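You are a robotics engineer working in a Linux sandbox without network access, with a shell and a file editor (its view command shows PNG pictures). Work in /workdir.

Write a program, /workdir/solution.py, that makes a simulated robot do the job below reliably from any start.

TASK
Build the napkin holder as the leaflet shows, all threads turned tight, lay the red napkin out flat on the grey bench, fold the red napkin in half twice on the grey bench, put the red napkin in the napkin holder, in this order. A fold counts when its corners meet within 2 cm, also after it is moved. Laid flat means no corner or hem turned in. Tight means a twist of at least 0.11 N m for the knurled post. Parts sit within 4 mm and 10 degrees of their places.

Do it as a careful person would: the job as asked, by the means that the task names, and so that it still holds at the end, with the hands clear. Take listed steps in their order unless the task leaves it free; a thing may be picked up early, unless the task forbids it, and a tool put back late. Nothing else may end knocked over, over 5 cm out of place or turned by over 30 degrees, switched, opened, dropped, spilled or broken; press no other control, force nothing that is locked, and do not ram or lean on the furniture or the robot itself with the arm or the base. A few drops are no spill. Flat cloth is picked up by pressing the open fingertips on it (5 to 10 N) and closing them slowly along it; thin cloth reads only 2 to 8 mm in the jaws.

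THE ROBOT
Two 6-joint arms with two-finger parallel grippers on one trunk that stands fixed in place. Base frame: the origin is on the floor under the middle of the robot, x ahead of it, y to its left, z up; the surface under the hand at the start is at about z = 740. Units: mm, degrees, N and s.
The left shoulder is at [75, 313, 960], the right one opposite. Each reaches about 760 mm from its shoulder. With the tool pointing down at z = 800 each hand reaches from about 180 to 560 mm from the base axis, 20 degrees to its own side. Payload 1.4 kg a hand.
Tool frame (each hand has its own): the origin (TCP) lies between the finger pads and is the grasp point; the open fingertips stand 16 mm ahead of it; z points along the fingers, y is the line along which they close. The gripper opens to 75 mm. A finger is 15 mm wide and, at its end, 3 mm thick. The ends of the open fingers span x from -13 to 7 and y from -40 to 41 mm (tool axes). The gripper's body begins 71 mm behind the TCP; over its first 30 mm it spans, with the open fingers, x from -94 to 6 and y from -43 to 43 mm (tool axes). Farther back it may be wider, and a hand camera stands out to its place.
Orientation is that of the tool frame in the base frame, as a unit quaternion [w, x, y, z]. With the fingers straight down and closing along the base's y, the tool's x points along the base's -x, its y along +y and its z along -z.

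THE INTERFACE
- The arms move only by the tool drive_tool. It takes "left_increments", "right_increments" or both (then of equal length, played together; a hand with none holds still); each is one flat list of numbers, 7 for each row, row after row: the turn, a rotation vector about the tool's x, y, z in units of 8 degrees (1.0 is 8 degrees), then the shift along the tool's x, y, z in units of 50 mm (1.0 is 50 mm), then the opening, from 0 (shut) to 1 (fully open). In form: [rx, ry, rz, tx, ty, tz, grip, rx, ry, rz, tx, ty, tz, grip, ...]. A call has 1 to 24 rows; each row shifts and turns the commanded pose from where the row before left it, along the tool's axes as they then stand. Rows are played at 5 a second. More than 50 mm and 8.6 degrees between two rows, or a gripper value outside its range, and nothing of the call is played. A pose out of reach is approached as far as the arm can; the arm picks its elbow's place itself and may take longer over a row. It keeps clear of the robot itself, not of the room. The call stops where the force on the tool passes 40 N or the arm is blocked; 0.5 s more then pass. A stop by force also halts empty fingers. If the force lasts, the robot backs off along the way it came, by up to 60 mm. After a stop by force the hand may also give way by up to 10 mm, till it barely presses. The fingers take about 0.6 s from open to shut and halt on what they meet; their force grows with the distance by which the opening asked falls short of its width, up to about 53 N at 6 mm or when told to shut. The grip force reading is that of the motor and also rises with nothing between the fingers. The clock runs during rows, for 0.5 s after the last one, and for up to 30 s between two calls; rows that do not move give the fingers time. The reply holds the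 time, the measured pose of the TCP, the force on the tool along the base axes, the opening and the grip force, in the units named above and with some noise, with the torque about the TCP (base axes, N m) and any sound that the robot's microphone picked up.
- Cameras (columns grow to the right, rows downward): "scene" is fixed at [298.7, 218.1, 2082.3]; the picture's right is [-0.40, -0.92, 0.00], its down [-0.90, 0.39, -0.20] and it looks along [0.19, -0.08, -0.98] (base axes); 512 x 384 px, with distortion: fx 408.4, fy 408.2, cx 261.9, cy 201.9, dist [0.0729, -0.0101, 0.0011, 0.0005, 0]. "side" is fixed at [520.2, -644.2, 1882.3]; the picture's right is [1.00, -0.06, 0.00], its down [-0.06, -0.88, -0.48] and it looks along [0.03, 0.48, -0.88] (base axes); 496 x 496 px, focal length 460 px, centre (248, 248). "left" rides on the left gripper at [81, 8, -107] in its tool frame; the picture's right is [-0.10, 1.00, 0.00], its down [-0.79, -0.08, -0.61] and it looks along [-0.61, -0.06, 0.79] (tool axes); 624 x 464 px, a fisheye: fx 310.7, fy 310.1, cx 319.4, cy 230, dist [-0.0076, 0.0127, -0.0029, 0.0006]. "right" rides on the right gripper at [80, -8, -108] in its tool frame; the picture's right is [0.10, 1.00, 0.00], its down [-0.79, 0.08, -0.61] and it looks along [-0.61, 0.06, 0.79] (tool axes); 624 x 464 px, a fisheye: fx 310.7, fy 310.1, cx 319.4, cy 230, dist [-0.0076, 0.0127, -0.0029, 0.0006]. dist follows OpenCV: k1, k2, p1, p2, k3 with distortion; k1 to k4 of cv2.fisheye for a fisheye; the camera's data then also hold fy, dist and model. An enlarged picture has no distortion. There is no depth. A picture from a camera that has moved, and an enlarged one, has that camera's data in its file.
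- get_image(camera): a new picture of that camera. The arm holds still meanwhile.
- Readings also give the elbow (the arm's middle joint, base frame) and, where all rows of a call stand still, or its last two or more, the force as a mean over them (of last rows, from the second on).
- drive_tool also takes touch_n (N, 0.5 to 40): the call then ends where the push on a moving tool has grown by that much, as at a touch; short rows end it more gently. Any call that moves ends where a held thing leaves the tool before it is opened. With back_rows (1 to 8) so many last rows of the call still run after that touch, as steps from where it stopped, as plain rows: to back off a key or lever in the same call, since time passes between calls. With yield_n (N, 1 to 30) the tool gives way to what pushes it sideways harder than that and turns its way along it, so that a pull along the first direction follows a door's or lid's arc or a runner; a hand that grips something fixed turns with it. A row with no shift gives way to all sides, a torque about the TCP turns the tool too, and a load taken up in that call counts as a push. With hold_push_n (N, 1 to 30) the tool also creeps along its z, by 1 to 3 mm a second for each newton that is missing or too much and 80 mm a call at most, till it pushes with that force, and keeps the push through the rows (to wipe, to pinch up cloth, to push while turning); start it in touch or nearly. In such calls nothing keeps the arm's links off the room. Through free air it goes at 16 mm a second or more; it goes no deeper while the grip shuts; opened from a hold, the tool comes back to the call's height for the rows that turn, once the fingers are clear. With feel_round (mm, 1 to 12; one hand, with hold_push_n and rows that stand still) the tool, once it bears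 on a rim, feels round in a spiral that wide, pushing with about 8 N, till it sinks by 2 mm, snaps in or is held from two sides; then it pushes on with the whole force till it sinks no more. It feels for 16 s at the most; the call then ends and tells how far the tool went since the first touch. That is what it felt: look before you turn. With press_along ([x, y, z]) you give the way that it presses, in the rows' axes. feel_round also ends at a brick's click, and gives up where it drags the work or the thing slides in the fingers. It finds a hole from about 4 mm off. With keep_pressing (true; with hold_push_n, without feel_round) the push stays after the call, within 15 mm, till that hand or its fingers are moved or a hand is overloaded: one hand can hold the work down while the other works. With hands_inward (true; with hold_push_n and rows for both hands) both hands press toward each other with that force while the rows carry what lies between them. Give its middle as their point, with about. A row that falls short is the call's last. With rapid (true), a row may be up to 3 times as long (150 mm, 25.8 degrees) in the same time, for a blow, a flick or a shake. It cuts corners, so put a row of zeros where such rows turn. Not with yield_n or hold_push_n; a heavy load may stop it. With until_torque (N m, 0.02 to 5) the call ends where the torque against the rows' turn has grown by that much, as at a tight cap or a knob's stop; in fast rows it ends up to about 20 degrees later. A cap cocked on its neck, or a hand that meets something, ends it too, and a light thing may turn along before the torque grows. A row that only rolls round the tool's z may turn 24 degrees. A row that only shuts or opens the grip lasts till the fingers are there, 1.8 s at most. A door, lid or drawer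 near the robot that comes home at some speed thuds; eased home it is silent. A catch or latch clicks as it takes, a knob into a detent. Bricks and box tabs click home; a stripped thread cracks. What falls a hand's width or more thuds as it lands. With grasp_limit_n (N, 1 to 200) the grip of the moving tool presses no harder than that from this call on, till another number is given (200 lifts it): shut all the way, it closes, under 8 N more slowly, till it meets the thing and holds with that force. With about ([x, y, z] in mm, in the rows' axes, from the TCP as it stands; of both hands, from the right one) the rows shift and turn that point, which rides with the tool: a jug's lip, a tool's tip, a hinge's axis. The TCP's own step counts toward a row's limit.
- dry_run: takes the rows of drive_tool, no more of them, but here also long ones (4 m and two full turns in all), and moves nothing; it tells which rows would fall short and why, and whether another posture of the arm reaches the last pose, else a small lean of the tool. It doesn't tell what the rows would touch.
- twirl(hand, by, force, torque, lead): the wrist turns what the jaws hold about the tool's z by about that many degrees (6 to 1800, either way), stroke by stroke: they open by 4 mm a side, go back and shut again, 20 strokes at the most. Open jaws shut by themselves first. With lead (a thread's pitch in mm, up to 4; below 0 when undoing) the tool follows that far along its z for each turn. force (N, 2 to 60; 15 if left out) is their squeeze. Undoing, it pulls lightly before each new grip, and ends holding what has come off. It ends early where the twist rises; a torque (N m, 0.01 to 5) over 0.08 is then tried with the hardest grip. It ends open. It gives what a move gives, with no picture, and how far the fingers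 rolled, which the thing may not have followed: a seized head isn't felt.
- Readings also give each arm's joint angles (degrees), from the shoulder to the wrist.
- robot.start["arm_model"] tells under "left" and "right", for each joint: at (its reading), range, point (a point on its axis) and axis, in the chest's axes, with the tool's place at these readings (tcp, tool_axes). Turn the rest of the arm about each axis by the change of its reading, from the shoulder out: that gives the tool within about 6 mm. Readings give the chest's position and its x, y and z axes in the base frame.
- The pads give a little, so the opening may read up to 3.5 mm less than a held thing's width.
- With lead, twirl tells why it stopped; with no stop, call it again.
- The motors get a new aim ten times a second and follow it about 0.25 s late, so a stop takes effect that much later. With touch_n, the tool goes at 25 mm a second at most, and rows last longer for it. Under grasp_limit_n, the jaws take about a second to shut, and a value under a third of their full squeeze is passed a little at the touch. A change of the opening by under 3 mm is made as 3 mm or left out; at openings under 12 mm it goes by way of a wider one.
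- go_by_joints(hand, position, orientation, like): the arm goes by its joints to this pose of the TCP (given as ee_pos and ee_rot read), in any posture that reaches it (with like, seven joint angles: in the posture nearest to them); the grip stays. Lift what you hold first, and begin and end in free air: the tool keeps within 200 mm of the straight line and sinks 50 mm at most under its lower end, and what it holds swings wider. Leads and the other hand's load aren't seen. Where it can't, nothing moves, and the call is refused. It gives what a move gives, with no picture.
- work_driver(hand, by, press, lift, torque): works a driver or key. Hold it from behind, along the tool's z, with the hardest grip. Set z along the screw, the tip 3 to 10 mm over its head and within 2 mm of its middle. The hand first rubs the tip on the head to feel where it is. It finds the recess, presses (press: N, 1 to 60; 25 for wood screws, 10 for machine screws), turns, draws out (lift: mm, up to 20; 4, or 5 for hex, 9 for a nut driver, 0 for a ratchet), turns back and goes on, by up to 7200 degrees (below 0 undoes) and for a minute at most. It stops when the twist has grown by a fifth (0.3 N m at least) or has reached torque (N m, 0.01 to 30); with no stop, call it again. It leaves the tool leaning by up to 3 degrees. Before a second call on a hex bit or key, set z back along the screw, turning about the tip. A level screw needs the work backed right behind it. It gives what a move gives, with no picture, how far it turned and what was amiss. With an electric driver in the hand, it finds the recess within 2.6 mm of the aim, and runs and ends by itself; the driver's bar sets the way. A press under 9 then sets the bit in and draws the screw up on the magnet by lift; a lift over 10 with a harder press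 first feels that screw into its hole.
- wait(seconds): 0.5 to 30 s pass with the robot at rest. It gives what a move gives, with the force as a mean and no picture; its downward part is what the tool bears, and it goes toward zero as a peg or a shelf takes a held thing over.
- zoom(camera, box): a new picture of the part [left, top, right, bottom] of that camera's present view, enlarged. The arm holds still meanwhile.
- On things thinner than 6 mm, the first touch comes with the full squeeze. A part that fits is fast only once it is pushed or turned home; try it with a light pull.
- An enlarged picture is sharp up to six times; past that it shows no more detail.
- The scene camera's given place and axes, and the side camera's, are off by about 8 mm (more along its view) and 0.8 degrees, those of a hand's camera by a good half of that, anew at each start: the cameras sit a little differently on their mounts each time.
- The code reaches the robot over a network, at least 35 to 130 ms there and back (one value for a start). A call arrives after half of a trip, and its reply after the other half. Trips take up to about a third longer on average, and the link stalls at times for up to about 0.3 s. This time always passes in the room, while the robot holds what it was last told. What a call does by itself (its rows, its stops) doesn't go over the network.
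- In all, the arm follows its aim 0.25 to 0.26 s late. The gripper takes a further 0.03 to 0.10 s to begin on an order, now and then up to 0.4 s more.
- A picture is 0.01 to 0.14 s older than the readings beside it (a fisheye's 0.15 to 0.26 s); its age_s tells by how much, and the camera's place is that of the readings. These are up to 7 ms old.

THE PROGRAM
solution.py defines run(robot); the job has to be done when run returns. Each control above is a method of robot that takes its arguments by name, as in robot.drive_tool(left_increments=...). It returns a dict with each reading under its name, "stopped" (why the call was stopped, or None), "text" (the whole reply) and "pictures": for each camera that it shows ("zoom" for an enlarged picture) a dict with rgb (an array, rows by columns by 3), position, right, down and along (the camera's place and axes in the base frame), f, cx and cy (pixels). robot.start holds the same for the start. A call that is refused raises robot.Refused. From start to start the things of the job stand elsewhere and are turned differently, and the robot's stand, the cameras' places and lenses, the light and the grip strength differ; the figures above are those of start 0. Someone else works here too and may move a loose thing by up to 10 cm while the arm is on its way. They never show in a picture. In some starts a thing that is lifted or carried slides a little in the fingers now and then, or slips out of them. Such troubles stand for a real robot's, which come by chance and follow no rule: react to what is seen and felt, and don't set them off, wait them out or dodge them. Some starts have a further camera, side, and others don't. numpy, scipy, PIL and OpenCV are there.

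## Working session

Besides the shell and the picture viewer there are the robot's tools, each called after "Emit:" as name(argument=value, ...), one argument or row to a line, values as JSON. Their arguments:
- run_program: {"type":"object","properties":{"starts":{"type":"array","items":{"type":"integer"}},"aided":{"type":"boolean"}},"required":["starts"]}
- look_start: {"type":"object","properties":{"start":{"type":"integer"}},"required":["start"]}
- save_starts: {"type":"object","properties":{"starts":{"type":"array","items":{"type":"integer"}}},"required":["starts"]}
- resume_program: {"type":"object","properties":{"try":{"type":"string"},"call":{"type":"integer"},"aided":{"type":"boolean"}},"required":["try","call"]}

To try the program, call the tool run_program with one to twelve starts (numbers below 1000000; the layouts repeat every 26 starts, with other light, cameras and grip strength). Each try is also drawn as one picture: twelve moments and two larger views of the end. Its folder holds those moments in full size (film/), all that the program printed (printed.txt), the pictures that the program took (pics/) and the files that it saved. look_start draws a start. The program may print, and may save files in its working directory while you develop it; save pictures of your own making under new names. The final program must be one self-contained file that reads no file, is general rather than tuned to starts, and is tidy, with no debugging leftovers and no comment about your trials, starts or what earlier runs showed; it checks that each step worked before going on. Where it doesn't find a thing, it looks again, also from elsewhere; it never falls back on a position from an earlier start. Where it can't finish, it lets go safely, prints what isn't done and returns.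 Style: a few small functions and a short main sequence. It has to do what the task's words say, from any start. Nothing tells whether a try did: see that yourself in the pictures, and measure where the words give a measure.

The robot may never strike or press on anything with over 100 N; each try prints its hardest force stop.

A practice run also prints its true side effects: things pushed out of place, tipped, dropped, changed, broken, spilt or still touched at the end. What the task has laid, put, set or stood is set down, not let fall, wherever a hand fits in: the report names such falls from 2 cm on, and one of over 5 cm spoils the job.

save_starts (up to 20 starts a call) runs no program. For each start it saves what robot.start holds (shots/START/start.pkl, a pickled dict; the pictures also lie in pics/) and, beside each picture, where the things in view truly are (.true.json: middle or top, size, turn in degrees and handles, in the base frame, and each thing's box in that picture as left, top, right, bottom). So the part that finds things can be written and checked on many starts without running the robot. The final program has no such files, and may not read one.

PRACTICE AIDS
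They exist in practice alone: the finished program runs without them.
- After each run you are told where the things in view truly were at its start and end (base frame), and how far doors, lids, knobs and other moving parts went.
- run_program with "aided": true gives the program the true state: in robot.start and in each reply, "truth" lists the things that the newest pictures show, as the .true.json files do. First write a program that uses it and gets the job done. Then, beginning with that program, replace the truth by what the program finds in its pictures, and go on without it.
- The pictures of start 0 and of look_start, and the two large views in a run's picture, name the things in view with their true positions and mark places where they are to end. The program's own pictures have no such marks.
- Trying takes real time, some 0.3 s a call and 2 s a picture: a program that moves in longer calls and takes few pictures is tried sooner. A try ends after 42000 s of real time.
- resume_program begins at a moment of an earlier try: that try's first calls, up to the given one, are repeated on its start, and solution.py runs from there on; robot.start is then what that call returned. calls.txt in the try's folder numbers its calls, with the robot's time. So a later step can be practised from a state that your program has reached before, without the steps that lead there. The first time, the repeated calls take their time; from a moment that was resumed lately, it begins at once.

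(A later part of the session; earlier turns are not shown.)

View /workdir/a.png

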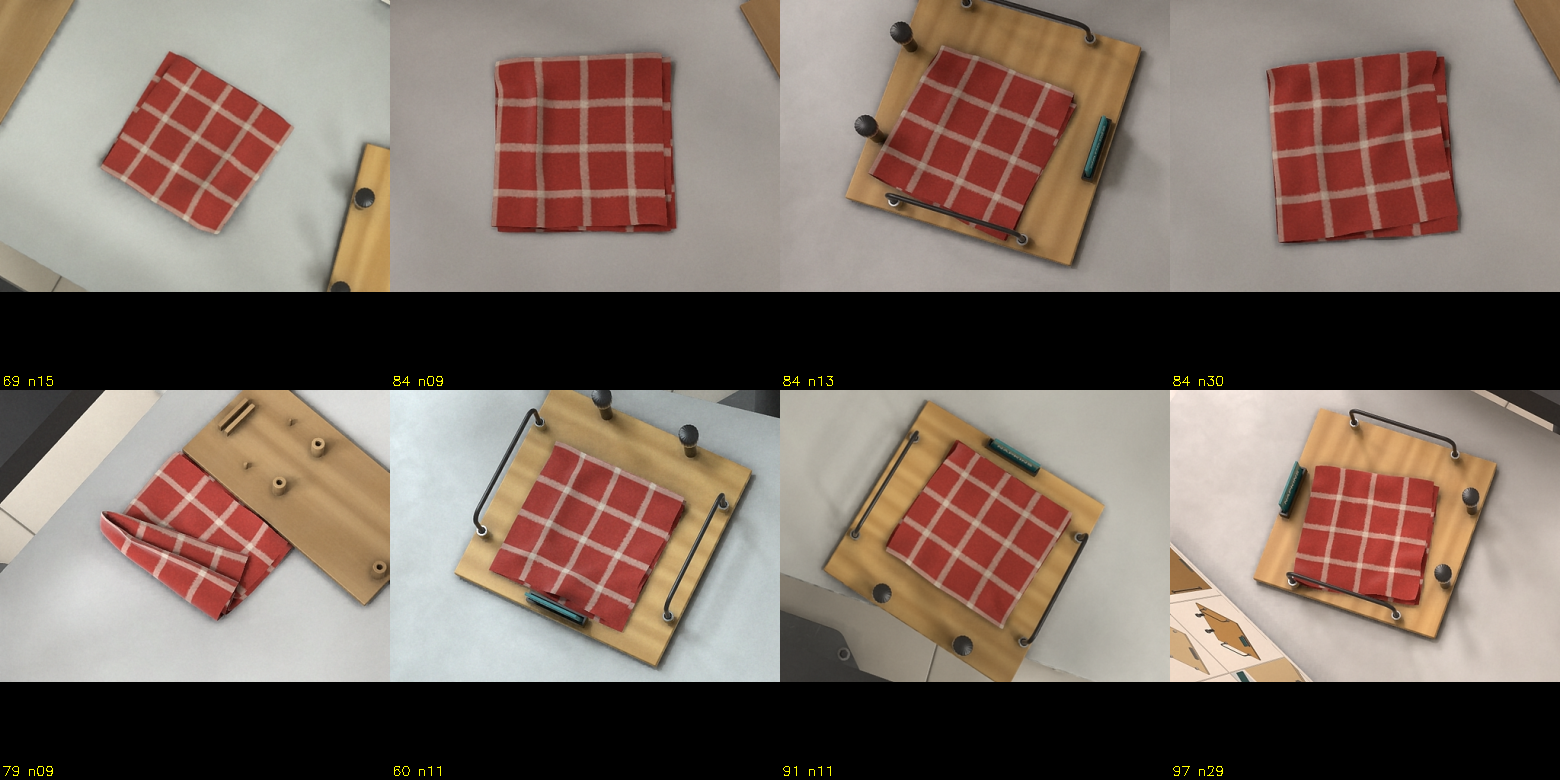

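```bash
cd /workdir && ls && wc -l src/*.py && cat tests/hooks.py | head -150
```

```text
a.png
b.png
build.py
cache
ck.txt
dev
dog.sh
hot.sh
old
pics
py
runs
shots
solution.py
src
src_bak_0110
src_bak_0250
src_bak_0830
src_bak_1130
src_bak_1340
src_bak_2000
src_bak_2015
src_bak_2210
src_bak_lap
st.sh
start0
tests
   241 src/a_geometry.py
   161 src/a_vision.py
    65 src/a_zshapes.py
   205 src/b_robot.py
   210 src/c_plan.py
   206 src/d_survey.py
   335 src/e_parts.py
   718 src/f_assemble.py
   181 src/g_cloth.py
   419 src/h_handling.py
   405 src/i_napkin.py
  3146 total
CAP = 4500; EXTRA = 3
def tcs(room):
    t = things(room.rig, 'red napkin'); return np.array(t[0]['own_corners']) + room.off if t else np.zeros((4, 3))
def pair_gaps(tc): return sorted(round(float(norm(tc[a] - tc[b]))) for a, b in itertools.combinations(range(4), 2))
def state(room, frame):
    tc = tcs(room); p = carry(inv(frame), tc)
    return f'{pair_gaps(tc)[1]:3d} {pair_gaps(tc)[-1]:3d} x' + ' '.join('%4.0f' % v for v in p[:, 0]) + ' y' + ' '.join('%4.0f' % v for v in p[:, 1]) + ' z' + ' '.join('%3.0f' % v for v in p[:, 2])
def _wrap():
    g = globals(); o = dict(g)
    def find_napkin(room):
        c = o['find_napkin'](room); z = c.view = room.rig.last_zoom; count[0] += 1; c.name = f'n{count[0]:02d}'
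        z.truth = things(room.rig, 'red napkin'); z.grey = room.grey; z.off = room.off; z.level = c.level; z.holder = room.holder; keep(z, c.name)
        c.open = z.truth[0]['lies_open'] if z.truth else -1; c.tc = tcs(room); cur['c'] = c
        if 'move' in cur: print('ST laid', state(room, cur['move'].start if isinstance(cur['move'], Tweak) else getattr(cur['move'], 'end', cur['move'].stops[-1])))
        if story and story[-1][0].isdigit(): return c
        checkpoint(room, c.name); clock(room, f'{c.name} open {c.open} share {c.share:.2f} size {c.rectangle()[1].round()}')
        gp = pair_gaps(c.tc)
        tell(f'{count[0]}:' + (f'{c.share * 100:.0f}%' if not z.truth else f'<{gp[-1]}>' if gp[-1] < 60 else f'({gp[0]},{gp[1]})' if gp[1] < 45 else f'{c.open * 100:.0f}'))
        return c
    def persist(room, what, step, recover, most=10):
        def guarded(f):
            def call():
                hot(room.rig.robot)
                try: return f()
                except Failed as e: tell(f'[{str(e)[:28]}]'); raise
                except Exception as e:
                    print(_tb.format_exc()); tell(f'BUG {e!r}'[:60])
                    raise Mishap('bug')
            return call
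        return o['persist'](room, what, guarded(step), guarded(recover), most)
    def build_holder(room):
        o['build_holder'](room); checkpoint(room, 'built'); clock(room, 'built'); tell(f'BUILT{(_tm.time() - cur["t0"]) / 60:.0f}')
    def drag_holder(room, *a):
        tell('drag'); return o['drag_holder'](room, *a)
    def spread(room, folds):
        c = o['spread'](room, folds)
        tell(f'FLAT{(_tm.time() - cur["t0"]) / 60:.0f}'); return c
    def stow(room, folds):
        o['stow'](room, folds); tell(f'DONE{(_tm.time() - cur["t0"]) / 60:.0f}')
        for _ in range(EXTRA):
            hot(room.rig.robot); c = cur['c']; s = plan_stow(room, crease_pinches(c, folds))
            if not s: tell('noplan'); break
            try: s.play(c); folds.follow(s)
            except Mishap as e: tell(f'[{str(e)[:28]}]'); let_go_and_look(room)
            if folds.gap(find_napkin(room)) > 70: break
    first, gap = Folds.check_first, Folds.gap
    def note(f, c):
        c.view.ways = f.inward, f.opened; c.view.own = [c.margin(w) - f.brim(c, w) for w in (f.opened, square_to(f.opened), -f.opened, -square_to(f.opened))]; keep(c.view, c.name)
    def check_first(f, c):
        note(f, c); tell('b' + ','.join('%.0f' % f.brim(c, f.opened, a) for a in (150, 0, -150))); first(f, c)
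    def gapped(f, c):
        note(f, c); g = gap(f, c); tell(f'e{g:.0f}'); return g
    Folds.check_first, Folds.gap = check_first, gapped
    def player(play):
        def wrapped(d, cloth):
            kind = ('STOW' if d.end[2, 3] > 748 else 'R') + f'{d.roll}' * (d.roll < 28) if isinstance(d, Scoop) else {HEM_PULL[0][0]: 'H', ROUGH_PULL[0][0]: 'u' if any(p[1].opening == 36 for p in d.grips.values()) else 'r', FOLD_PULL[0][0]: 'F'}[d.pull[0][0]] if hasattr(d, 'pull') else 'w' if isinstance(d, Tweak) else 'i' if isinstance(d, Iron) else 's' if d.widest > d.span else 'T'
            tell(kind + '*' * (len(d.grips) == 1)); cur['move'] = d; print('ST from', state(d.room, d.start), round(d.cost) if d.grips else None, at(d.start).round(), at(d.stops[-1]).round())
            cloth.view.marks = [(p[1].place - 19 * p[1].closing, p[1].place + 19 * p[1].closing) for p in d.grips.values()]; keep(cloth.view, cloth.name)
            return play(d, cloth)
        return wrapped
    Drape.play, Slide.play, Tweak.play, Iron.play = player(Drape.play), player(Slide.play), player(Tweak.play), player(Iron.play)
    g.update(find_napkin=find_napkin, persist=persist, build_holder=build_holder, drag_holder=drag_holder, spread=spread, stow=stow)
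_wrap()
def snap(room, name, cams):
    for cam in cams:
        try: v = room.rig.picture(cam) if cam == 'side' else getattr(room.rig, cam).picture()
        except Exception: continue
        cv2.imwrite(f'{cur["c"].name}_{name}_{cam}.jpg', v.rgb[..., ::-1])
def watch_hang(d):
    if d.pull[0][0][1] < 300:
        d.room.rig.robot.get_image(camera='scene'); print('ST hang', state(d.room, d.end @ shift(d.pull[0][0][0], 0, d.pull[0][0][1])), 'stretch', round(d.width - d.span, 1)); snap(d.room, 'hang', ['left'])
def watch_pinch(rig, name):
    d = cur['move']
    if name != 'before' and isinstance(d, Tweak):
        rig.robot.get_image(camera='scene'); print('ST', name[:4], state(d.room, d.start))
    if isinstance(d, (Tweak, Scoop)) or any(g[1].brim for g in d.grips.values()): snap(d.room, name, [h.name for h in d.grips][:1 + (name == 'shut')])
_pull_along = pull_along
def pull_along(room, hand, grip, path):
    _pull_along(room, hand, grip, path)
    if start_no() in (84, 167, 82) and all(p.fast for p in room.parts) and 'twisted' not in cur:
        cur['twisted'] = 1; a = hand.aim
        for by in (8, 14, 20, 10, 0, -8, -14, -20, -10, 0):
            if 'pop' in room.rig.heard: break
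            with contextlib.suppress(Mishap): hand.go(pose(at(a)) @ turn(Z, by) @ pose(-at(a)) @ a)
        tell('TWIST' + '-pop' * ('pop' in room.rig.heard)); place_holder(room, hand.pose @ inv(grip))
```

```bash
cd /workdir && cat src/i_napkin.py
```

```text
# ---------------------------------------------------------------- spreading and folding the napkin

MEETING = 20.0  # corners that are nearer to each other meet


def tip_pinches(cloth, tip, inward, neat):
    """The ways to pinch at a tip of the outline, for a ridge that has the cloth on its inward side."""
    pinches = []
    if tip.true > 0.4:
        hem, side = sorted(tip.ways, key=lambda way: way @ inward)
        place, skew = tip.place + (SIDE_INSET + 15 * (tip.angle > CURLED)) * hem + HEM_INSET * side, wrap(heading(side) - heading(inward))
        pinches += [Pinch(place, turn(Z, by)[:2, :2] @ side, abs(by) / 2, skew) for by in (0, 12, -12)]
    spots = tip.place + box(range(-50, 51, 3), range(-50, 51, 3), (0,))[:, :2]
    for by in () if neat else (0, 30, -30, 60, -60, 90):
        closing = turn(Z, by)[:2, :2] @ inward
        depth = np.minimum(*(cloth.read(cloth.depth, spots + s * PINCH_OPENING / 2 * closing) for s in (1, -1)))
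        misses = norm(spots - tip.place) + 50 * np.maximum(0, 10 - depth)
        pinches.append(Pinch(spots[misses.argmin()], closing, abs(by) / 8 + misses.min() / 4, exact=False))
    return sorted(pinches, key=lambda pinch: pinch.cost)


def hem_points(cloth, corner):
    """Places on the hems that run straight from a true corner, as far as the cloth lies flat there; given as tips."""
    for way, inward in (corner.ways, corner.ways[::-1]):
        place = corner.place + 50 * way
        for gone in range(75, 351, 25):
            last, place = place, cloth.edge(place + 25 * way, -inward)
            if norm(place - last) > 26.5 or cloth.squareness(norm(cloth.plan.points[..., :2] - last - 25 * inward) < 45, way) < 0.4:
                break
            way = unit(way + unit(place - last))
            inward = square_to(way) * np.sign(square_to(way) @ inward)
            if gone >= 125:
                yield Tip(place, np.array([-way, inward]), 90, 0.41, 0.2)


def holds(room, cloth):
    """Pairs of tips by which to lift the napkin, with their promise of being neighbouring corners: likely ones, with the cloth to one side of them,
    on the near side, which hung lowest, and wide apart, though not by the whole length of a napkin that lies like a rope."""
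    on_hems = [(tip, point) for tip in cloth.tips if tip.true > 0.4 for point in hem_points(cloth, tip)]
    for a, b in [*itertools.combinations(cloth.tips, 2), *on_hems]:
        span, across = norm(b.place - a.place), square_to(unit(b.place - a.place))
        if 120 < span < NAPKIN + 25:
            bulk, beyond = (cloth.centre - a.place) @ across, max(cloth.read(cloth.depth, np.linspace(a.place, b.place, 20)))
            far, width = max(a.place[0], b.place[0]) - cloth.outline[:, 0].min(), span - 1.5 * max(0, span - 100 - 600 * cloth.share)
            yield 150 * (a.likely + b.likely) + 0.7 * (width - beyond) + 0.4 * abs(bulk) - far / 4 + 10 * room.whims(()), a, b, across * np.sign(bulk)


def rough_drape(room, pinches, inward, corner_side, hand=None):
    """Pull the napkin out away from the robot. If only the hand on one side holds a corner, the hem that trails from it is turned to where both reach it."""
    for side in dict.fromkeys((corner_side, 0)):
        middle = free_place(room, (280, NAPKIN + 50 - 70 * abs(side)), heading(room.bench[:, 0]) + 180 + 18 * side, (400, 30), 25 * abs(side))
        drape = Drape(room, pinches, inward, middle @ shift(-140, -15 * side), ROUGH_PULL, NAPKIN + 5).plan(hand)
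        if drape.grips:
            break
    return drape


def plan_unfolding(room, cloth, folds):
    """Lift a folded napkin by the far corners of its top layer, with pinches too shallow for the layers below."""
    outward, aside = cloth.side(X[:2])[0], cloth.side(Y[:2])[0]
    pinches = [[Pinch(cloth.corner(outward + way) - 36 * outward - 20 * way, -outward, opening=36, press=10)] for way in (aside, -aside)]
    drape = rough_drape(room, pinches, -outward, round(folds.opened @ aside))
    return drape if drape.grips else None


def plan_spread(room, cloth, lays):
    """The most promising lift. Held by two true corners, the napkin is pulled toward the robot and should come to lie flat; if it nearly does
    after so many `lays`, that is done again. Else it is pulled away, which leaves the corners that hung lowest near at hand."""
    toward = free_place(room, (NAPKIN, NAPKIN), heading(room.bench[:, 0]), (410, 20)) @ shift(HEM_INSET + (PINCH_OPENING - NAPKIN) / 2)
    best = (-np.inf, None)
    for promise, a, b, inward in sorted(holds(room, cloth), key=lambda hold: -hold[0])[:40]:
        span, side = norm(b.place - a.place), np.sign((a.place[1] - b.place[1]) * np.fix((a.likely - b.likely) / 0.15))
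        fit = lays < 2 and cloth.share > 0.8 and span > NAPKIN - 20 if lays else min(a.true, b.true) > (0.42 if span > 280 else 0.75)
        for neat in (True, False)[not (fit and inward[0] > 0):]:
            if promise + 100 * neat - 15 > best[0]:
                pinches = [tip_pinches(cloth, tip, inward, neat and tip.true > 0.4) for tip in (a, b)]
                drape = Drape(room, pinches, inward, toward, HEM_PULL, NAPKIN + 5).plan() if neat else rough_drape(room, pinches, -inward * np.sign(inward[0]), side)
                print("   hold", a.place.round(), b.place.round(), round(a.true, 2), round(b.true, 2), round(promise), round(heading(inward)), neat, drape.cost)
                best = max(best, (promise + 100 * neat - drape.cost, drape), key=lambda choice: choice[0])
    for tip in sorted(cloth.tips, key=lambda tip: tip.angle - 100 * tip.true + 10 * room.whims(())):
        for hand in room.rig.hands if best[1] is None else ():
            drape = rough_drape(room, [tip_pinches(cloth, tip, unit(cloth.centre - tip.place), False)], -X[:2], 0, hand)
            best = max(best, (-drape.cost, drape), key=lambda choice: choice[0])
    require(best[1], "no part of the napkin is within reach")
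    return best[1]


def plan_smoothing(room, cloth, hem_first):
    """Pull two corners of a nearly flat napkin apart: the near ones if their hem is slack, or the ends of a diagonal that falls short."""
    frame = cloth.rectangle()[0]
    corners = np.array([cloth.corner(frame[:2, :2] @ signs) for signs in ((1, 1), (-1, -1), (1, -1), (-1, 1))])
    a, b = corners[corners[:, 0].argsort()[:2]]
    slides = []
    if hem_first and 300 < norm(b - a) and (cloth.bow(a, b) > 9 or norm(b - a) < NAPKIN - 14):
        inward = square_to(unit(b - a)) * np.sign(square_to(b - a)[0])
        spots = np.array([cloth.edge(spot, -inward) + 10 * inward for spot in (a + 22 * unit(b - a), b - 22 * unit(b - a))])
        slides.append(Slide(room, spots, widest=NAPKIN - 30))
    for a, b in sorted(corners.reshape(2, 2, 2), key=lambda ends: norm(ends[1] - ends[0])):
        if 440 < norm(b - a) < DIAGONAL - 8:
            slides.append(Slide(room, np.array([a, b]) + np.outer((22, -22), unit(b - a)), widest=DIAGONAL - 40))
    return next((slide for slide in slides if slide.plan().grips), None)


def plan_ironing(room, cloth, tip):
    iron = min((Iron(room, cloth, tip).plan(hand) for hand in room.rig.hands), key=lambda iron: iron.cost)
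    return iron if iron.grips else None


def is_flat(cloth, leeway=0.0):
    """Whether the napkin lies flat with no corner or hem turned in."""
    corners = np.array([tip.place for tip in cloth.tips if tip.true > 0.2 * 0.5 ** leeway and tip.angle < CURLED + leeway])
    return len(corners) == 4 and cloth.share > 0.95 - leeway / 300 and all(
        norm(b - a) > NAPKIN - 19 - leeway / 2 and cloth.bow(a, b) < 12 + leeway for a, b in zip(corners, np.roll(corners, 1, 0)))


def middle_pinches(cloth, across, insets):
    """Pinches on the napkin's middle line, just inside the edges that lie in a direction and against it."""
    across, middle, half = cloth.side(across)
    along, steps, pinches, stripes = square_to(across) * np.sign(square_to(across)[0]), np.arange(-225, 226), [], []
    for outward, inset in zip((across, -across), insets):
        edge = middle + half * outward
        covered = cloth.read(cloth.mask, strip(edge, along, steps, np.arange(15, 45, 3)[:, None] * -outward)).mean(1)
        place = cloth.edge(edge + along * (covered @ steps) / covered.sum(), outward) - inset * outward
        pinches.append(place)
        stripes.append(stripe_wave(cloth.read(cloth.red, strip(place, along, steps[150:300], np.arange(8, 24, 2)[:, None] * -outward)), steps[150:300]))
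    askew = wave_shift(stripes[0] / stripes[1]) / 2
    return [Pinch(place + by * along, along, even=True, tilt=0.0) for place, by in zip(pinches, (askew, -askew))]


def fold_drape(room, pinches, places, stretch):
    """Lift the napkin by its middle line, so that the halves hang side by side, and pull them out together near one of the places."""
    span = norm(pinches[0].place - pinches[1].place)
    for wanted in places:
        middle = free_place(room, (NAPKIN / 2, span + 55), heading(room.bench[:, 0]), wanted)
        drape = Drape(room, [[pinch] for pinch in pinches], middle[:2, 0], middle @ shift(PINCH_OPENING / 2 - NAPKIN / 4), FOLD_PULL, span + stretch).plan()
        if drape.grips:
            break
    return drape


def plan_first_fold(room, cloth):
    expect(cloth.share > 0.9, "the napkin does not lie flat")
    return fold_drape(room, middle_pinches(cloth, Y[:2], (SIDE_INSET, SIDE_INSET)), ((390, 10), (450, 10)), 8)


class Folds:
    """How the folded napkin lies: `opened` points to the open edge of its first fold, and `inward` away from the crease of its last."""

    def __init__(self, flat, fold):
        self.flat, self.first, self.opened = flat, fold.start[:2, 0], fold.start[:2, 0]
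        self.follow(fold)

    def follow(self, move):
        self.opened, self.inward = move.turned(self.opened), move.turned(move.start[:2, 0])

    def brim(self, cloth, way, aside=0.0):
        """How far lower layers stick out beyond the top layer's hem that lies in a direction."""
        was = turn(Z, heading(way) - heading(self.opened))[:2, :2] @ self.first
        return cloth.margin(way, aside) - FIRST_STRIPE - UNEVEN * np.sign(self.flat.margin(was) - self.flat.margin(-was))

    def check_first(self, cloth):
        print("   strip", cloth.rectangle()[1], np.array([self.brim(cloth, self.opened, aside) for aside in (150, 0, -150)] + [self.brim(cloth, s * square_to(self.opened), -62 * s) for s in (1, -1)]))
        expect(np.all(np.abs(cloth.rectangle()[1] - (NAPKIN / 2 + 5, NAPKIN + 2)) < (14, 17)) and max(self.brim(cloth, self.opened, aside) for aside in (150, -150)) < MEETING - 2,
               "the corners of the first fold do not meet")

    def gap(self, cloth):
        """About how far the corners of the twice folded napkin are apart. Those that are hidden show by the size and shape of the outline."""
        (inward, middle, length), (opened, _, width) = cloth.side(self.inward), cloth.side(self.opened)
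        aside, fill = 62 * square_to(inward) @ opened, cloth.share * NAPKIN ** 2 / (4 * length * width)
        signs = [1.75 * abs(2 * length - 187), 1.5 * (2 * width - 188), 4 * (188 - 2 * width), 445 * (0.985 - fill), 2.1 * self.brim(cloth, inward, aside),
                 2.1 * self.brim(cloth, opened, -aside), 2 * norm(cloth.outline - middle - length * inward - width * opened).min(), 60 * min(1, 1 - cloth.order())]
        print("   signs", np.round(signs))
        return max(signs)


def plan_tweak(room, cloth, folds):
    """With both hands if they reach, or else with one at the middle."""
    opened, middle, half = cloth.side(folds.opened)
    places = [cloth.edge(middle - half * opened + aside * square_to(opened), -opened) + 45 * opened for aside in (0, 115, -115)]
    one, *both = [Pinch(place, opened, opening=34, press=9, tilt=0.5, drift=0.8) for place in places]
    tweak = Tweak(room, both).plan()
    return tweak if tweak.grips else min((Tweak(room, [one]).plan(hand) for hand in room.rig.hands), key=lambda tweak: tweak.cost)


def second_drape(room, brim, closed):
    pinches = brim._replace(opening=48, tilt=-0.6, brim=True, leans=(20, 27)), closed._replace(opening=48, tilt=-0.6)
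    return fold_drape(room, pinches, ((410, 140), (410, 90), (450, 110), (420, 10), (450, 10)), 0)


def plan_turn(room, cloth, folds):
    """Turn the once folded napkin on the bench, so that both hands reach the middle of its long edges."""
    opened, middle, _ = cloth.side(folds.opened)
    start, best = flat_pose(*middle, heading(opened), CLOTH_Z), (np.inf, None)
    x, y = np.clip((65, 85) + 15 * room.whims(2), (20, 55), (70, 130))
    rim = carry(start, box((-NAPKIN / 4, NAPKIN / 4), np.linspace(-NAPKIN / 2, NAPKIN / 2, 9), (0,)))
    for by, aside in itertools.product((-100, -112, 100, 112), (5, 35)):
        end = free_place(room, (NAPKIN / 2, NAPKIN), heading(-room.bench[:, 0]) + by, (400, aside), 56)
        fold = second_drape(room, *(Pinch(carry(end, (x, 0, 0))[:2], end[:2, 1]) for x in (NAPKIN / 4 - 6, 10 - NAPKIN / 4)))
        if fold.cost + 6 < best[0]:
            slide = Slide(room, carry(start, np.outer((1, -1), (np.sign(by) * x, y, 0)))[:, :2], end @ inv(start)).plan()
            brush = max(0, -min(bench_room(room, carry(stop @ inv(slide.start), rim), 80).min() for stop in slide.stops))
            print("   turn", by, at(end), slide.cost, fold.cost, brush)
            best = min(best, (slide.cost / 2 + fold.cost + brush + 2 * room.whims(()), slide), key=lambda choice: choice[0])
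    require(best[1], "the folded napkin cannot be turned")
    return best[1]


def plan_second_fold(room, cloth, folds):
    return second_drape(room, *middle_pinches(cloth, folds.opened, (np.clip(folds.brim(cloth, folds.opened) - 2, 7.5, 9), 10)))


def crease_pinches(cloth, folds):
    """At both ends of the second fold."""
    (inward, middle, length), (opened, _, half), pinches = cloth.side(folds.inward), cloth.side(folds.opened), []
    for outward, inset in ((opened, 9), (-opened, 16)):
        corner = middle - length * inward + half * outward
        crease, edge = cloth.edge(corner - 25 * outward, -inward), cloth.edge(corner + 30 * inward, outward)
        pinches.append(Pinch(crease + ((edge - crease) @ outward - inset) * outward, -inward, opening=30, press=3))
    return pinches


def plan_scoop(room, pinches, ends, pull):
    """The first of the given ends that the hands reach, with the fingers as flat as the holder's parts let them be."""
    scoops = (Scoop(room, pinches, end, pull, roll).plan() for roll in (28, 20, 15, 11)[room.mishaps % 3 // 2:] for end in ends)
    return next((scoop for scoop in scoops if scoop.grips), None)


def plan_relay(room, pinches):
    """Lift the folded napkin by its second fold, and pull it out afresh on the bench."""
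    size, places = (NAPKIN / 2, norm(pinches[0].place - pinches[1].place) + 55), ((410, 120), (400, 60), (450, 10), (420, -100))
    return plan_scoop(room, pinches, [free_place(room, size, heading(room.bench[:, 0]), place) @ shift(12 - NAPKIN / 4) for place in places], RELAY_PULL)


def plan_stow(room, pinches):
    """Lift the folded napkin by its second fold, and pull it out in the holder."""
    ways = (0, STOW_PULL, (63, 72)), (180, STOW_PULL, (63, 72)), (90, RELAY_PULL, (85, 75)), (270, RELAY_PULL, (72, 63))
    yaw, pull, backs = max(ways, key=lambda way: (room.holder @ turn(Z, way[0]))[0, 0])
    return plan_scoop(room, pinches, [room.holder @ turn(Z, yaw + by) @ shift(-back, 0, HOLDER_TOP + 2) for by in (0, 8, -8) for back in backs], pull)


def central(room, holder):
    """Up to 3, how well both hands can lay the napkin in the holder at this pose."""
    return 3 - max(0, norm(np.r_[at(holder)[:2] - (418, -165), 2 * ((heading(holder[:3, 0]) + 45) % 90 - 45)]) - 20) / 200


def move_holder(room, cloth, rating):
    """Drag the holder, keeping it clear of the napkin."""
    frame, size = cloth.rectangle()
    room.heap = [Block(frame, (*size / 2, 0), 30)]
    try:
        drag_holder(room, rating, rating(room, room.holder) + 0.05)
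    finally:
        room.heap = []


# ---------------------------------------------------------------- the job

PATIENCE = 5000.0  # s of the robot's time, after which the napkin is not spread anew


def let_go_and_look(room):
    """After a mishap with the napkin: leave it, and see where the holder and the board stand."""
    let_go(room.rig, dict.fromkeys(room.rig.hands, PINCH_OPENING), 30)
    relocate_boards(room)


def next_spreading(room, cloth, moves):
    """The move that is due after the moves so far, and its letter: r for a rough pull, h for one by a hem, s for a smoothing, i for an ironing."""
    lays, lately = moves.rpartition("r")[2].count("h"), moves[len(moves.rstrip("si")):]
    curls, irons, smoothings = [tip for tip in cloth.tips if tip.true > 0.4 and tip.angle > CURLED], lately.count("i"), lately.count("s")
    if curls and irons < 2 and cloth.share > 0.6 and (iron := plan_ironing(room, cloth, curls[-irons])):
        return iron, "i"
    if curls and cloth.share > 0.85:
        lays = 2
    elif (lays or cloth.share > 0.9) and cloth.share > (0.7, 0.7, 0.88, 0.93, 2)[smoothings] and not is_flat(cloth):
        if slide := plan_smoothing(room, cloth, smoothings in (0, 3)):
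            return slide, "s"
    drape = plan_spread(room, cloth, lays)
    return drape, "h" if drape.pull is HEM_PULL else "r"


def spread(room, folds):
    """Lift the napkin and pull it out, and smooth what is nearly flat, till it lies flat where it can be folded. Returns how it lies."""
    moves, drags = "", itertools.count()

    def step():
        nonlocal moves
        cloth = find_napkin(room)
        if is_flat(cloth, np.clip(2 * (moves.count("h") + moves.count("i") - 1), 0, 6)) and plan_first_fold(room, cloth).grips:
            return cloth
        expect(room.rig.reply["time"] < PATIENCE, "it has taken too long")
        if lane(room, room.holder) < LANE - 40 and not in_holder(room, cloth.outline).any() and next(drags) < 2:
            return move_holder(room, cloth, roomy)
        unfolding = folds and not moves and cloth.share < 0.55 and plan_unfolding(room, cloth, folds)
        move, letter = (unfolding, "r") if unfolding else next_spreading(room, cloth, moves)
        moves += letter
        move.play(cloth)
        room.mishaps //= 2
    return persist(room, "lay the napkin out flat", step, lambda: let_go_and_look(room), 12)


def fold_once(room):
    def step():
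        cloth = find_napkin(room)
        fold = plan_first_fold(room, cloth)
        fold.play(cloth)
        return fold
    return persist(room, "fold the napkin", step, lambda: let_go_and_look(room), 4)


def next_folding(room, cloth, folds, moves):
    """The move that is due after the moves so far, and its letter: w for a tweak, till the lower hem sticks out far enough to be pinched alone;
    t for a turn, till both hands reach the middle of the long edges; and f for the second fold."""
    folds.check_first(cloth)
    if folds.brim(cloth, folds.opened) < 6 - len(moves):
        return plan_tweak(room, cloth, folds), "w"
    if "t" in moves and (fold := plan_second_fold(room, cloth, folds)).grips:
        return fold, "f"
    return plan_turn(room, cloth, folds), "t"


def fold_again(room, folds):
    moves = ""

    def step():
        nonlocal moves
        cloth = find_napkin(room)
        move, letter = next_folding(room, cloth, folds, moves)
        expect(moves.count(letter) < 3, "the lower hem cannot be pinched")
        move.play(cloth)
        folds.follow(move)
        moves += letter
        return letter == "f"
    persist(room, "fold the napkin again", step, lambda: let_go_and_look(room), 6)


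def next_scoop(room, cloth, folds, gap, moves):
    """The scoop that is due after the moves so far, and its letter: s into the holder, r on to the bench."""
    pinches, inside = crease_pinches(cloth, folds), in_holder(room, cloth.centre)
    expect(gap < MEETING + (50 if inside else max(0, 12 - 4 * moves.count("r"))), "the corners of the second fold do not meet")
    if (not moves.endswith("sss") if inside else gap < MEETING) and (scoop := plan_stow(room, pinches)):
        return scoop, "s"
    scoop = plan_relay(room, pinches)
    expect(scoop, "the hands cannot take the folded napkin")
    return scoop, "r"


def stow(room, folds):
    """Draw the holder near, and put the napkin in it. While its corners only nearly meet, it is lifted and pulled out afresh."""
    moves, drags = "", 0

    def step():
        nonlocal moves, drags
        secure_rails(room)
        cloth = find_napkin(room)
        gap, choosy = folds.gap(cloth), moves.count("s") < 3 and room.rig.reply["time"] < PATIENCE
        if gap < MEETING - 3 * choosy and in_holder(room, cloth.outline).all():
            return True
        if gap < MEETING and not in_holder(room, cloth.centre) and central(room, room.holder) < (2.9, 2.8, 2.7, 0)[drags]:
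            drags += 1
            return move_holder(room, cloth, central)
        scoop, letter = next_scoop(room, cloth, folds, gap, moves)
        scoop.play(cloth)
        folds.follow(scoop)
        moves, drags, room.mishaps = moves + letter, min(drags, 1), 0
    persist(room, "put the napkin in the holder", step, lambda: let_go_and_look(room), 5)


def serve_napkin(room):
    """A napkin that has come to lie badly is spread and folded afresh."""
    room.heap, folds = [], None
    for _ in range(20):
        try:
            folds = Folds(spread(room, folds), fold_once(room))
            fold_again(room, folds)
            return stow(room, folds)
        except Failed as failure:
            expect(room.rig.reply["time"] < PATIENCE, failure)
            print(f"Beginning again with the napkin: {failure}.")
    raise Failed("the napkin does not come to lie folded in the holder")


def clear_hands(room):
    """Set down what the hands still hold, and move them out of the way."""
    for hand in room.rig.hands:
        with contextlib.suppress(Failed):
            if hand.part:
                put_down(room, hand)
        with contextlib.suppress(Failed):
            park(room, hand)


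def run(robot):
    room, left = Room(robot), "building the holder, and laying out, folding and stowing the napkin"
    try:
        persist(room, "survey the bench", lambda: survey(room) or True, lambda: park(room, *room.rig.hands), 2)
        build_holder(room)
        left = "laying out, folding and stowing the napkin"
        serve_napkin(room)
        print("Done: the folded napkin lies in the finished holder.")
    except (Failed, robot.Refused) as failure:
        print(f"Not done: {left} ({failure}).")
    clear_hands(room)
```

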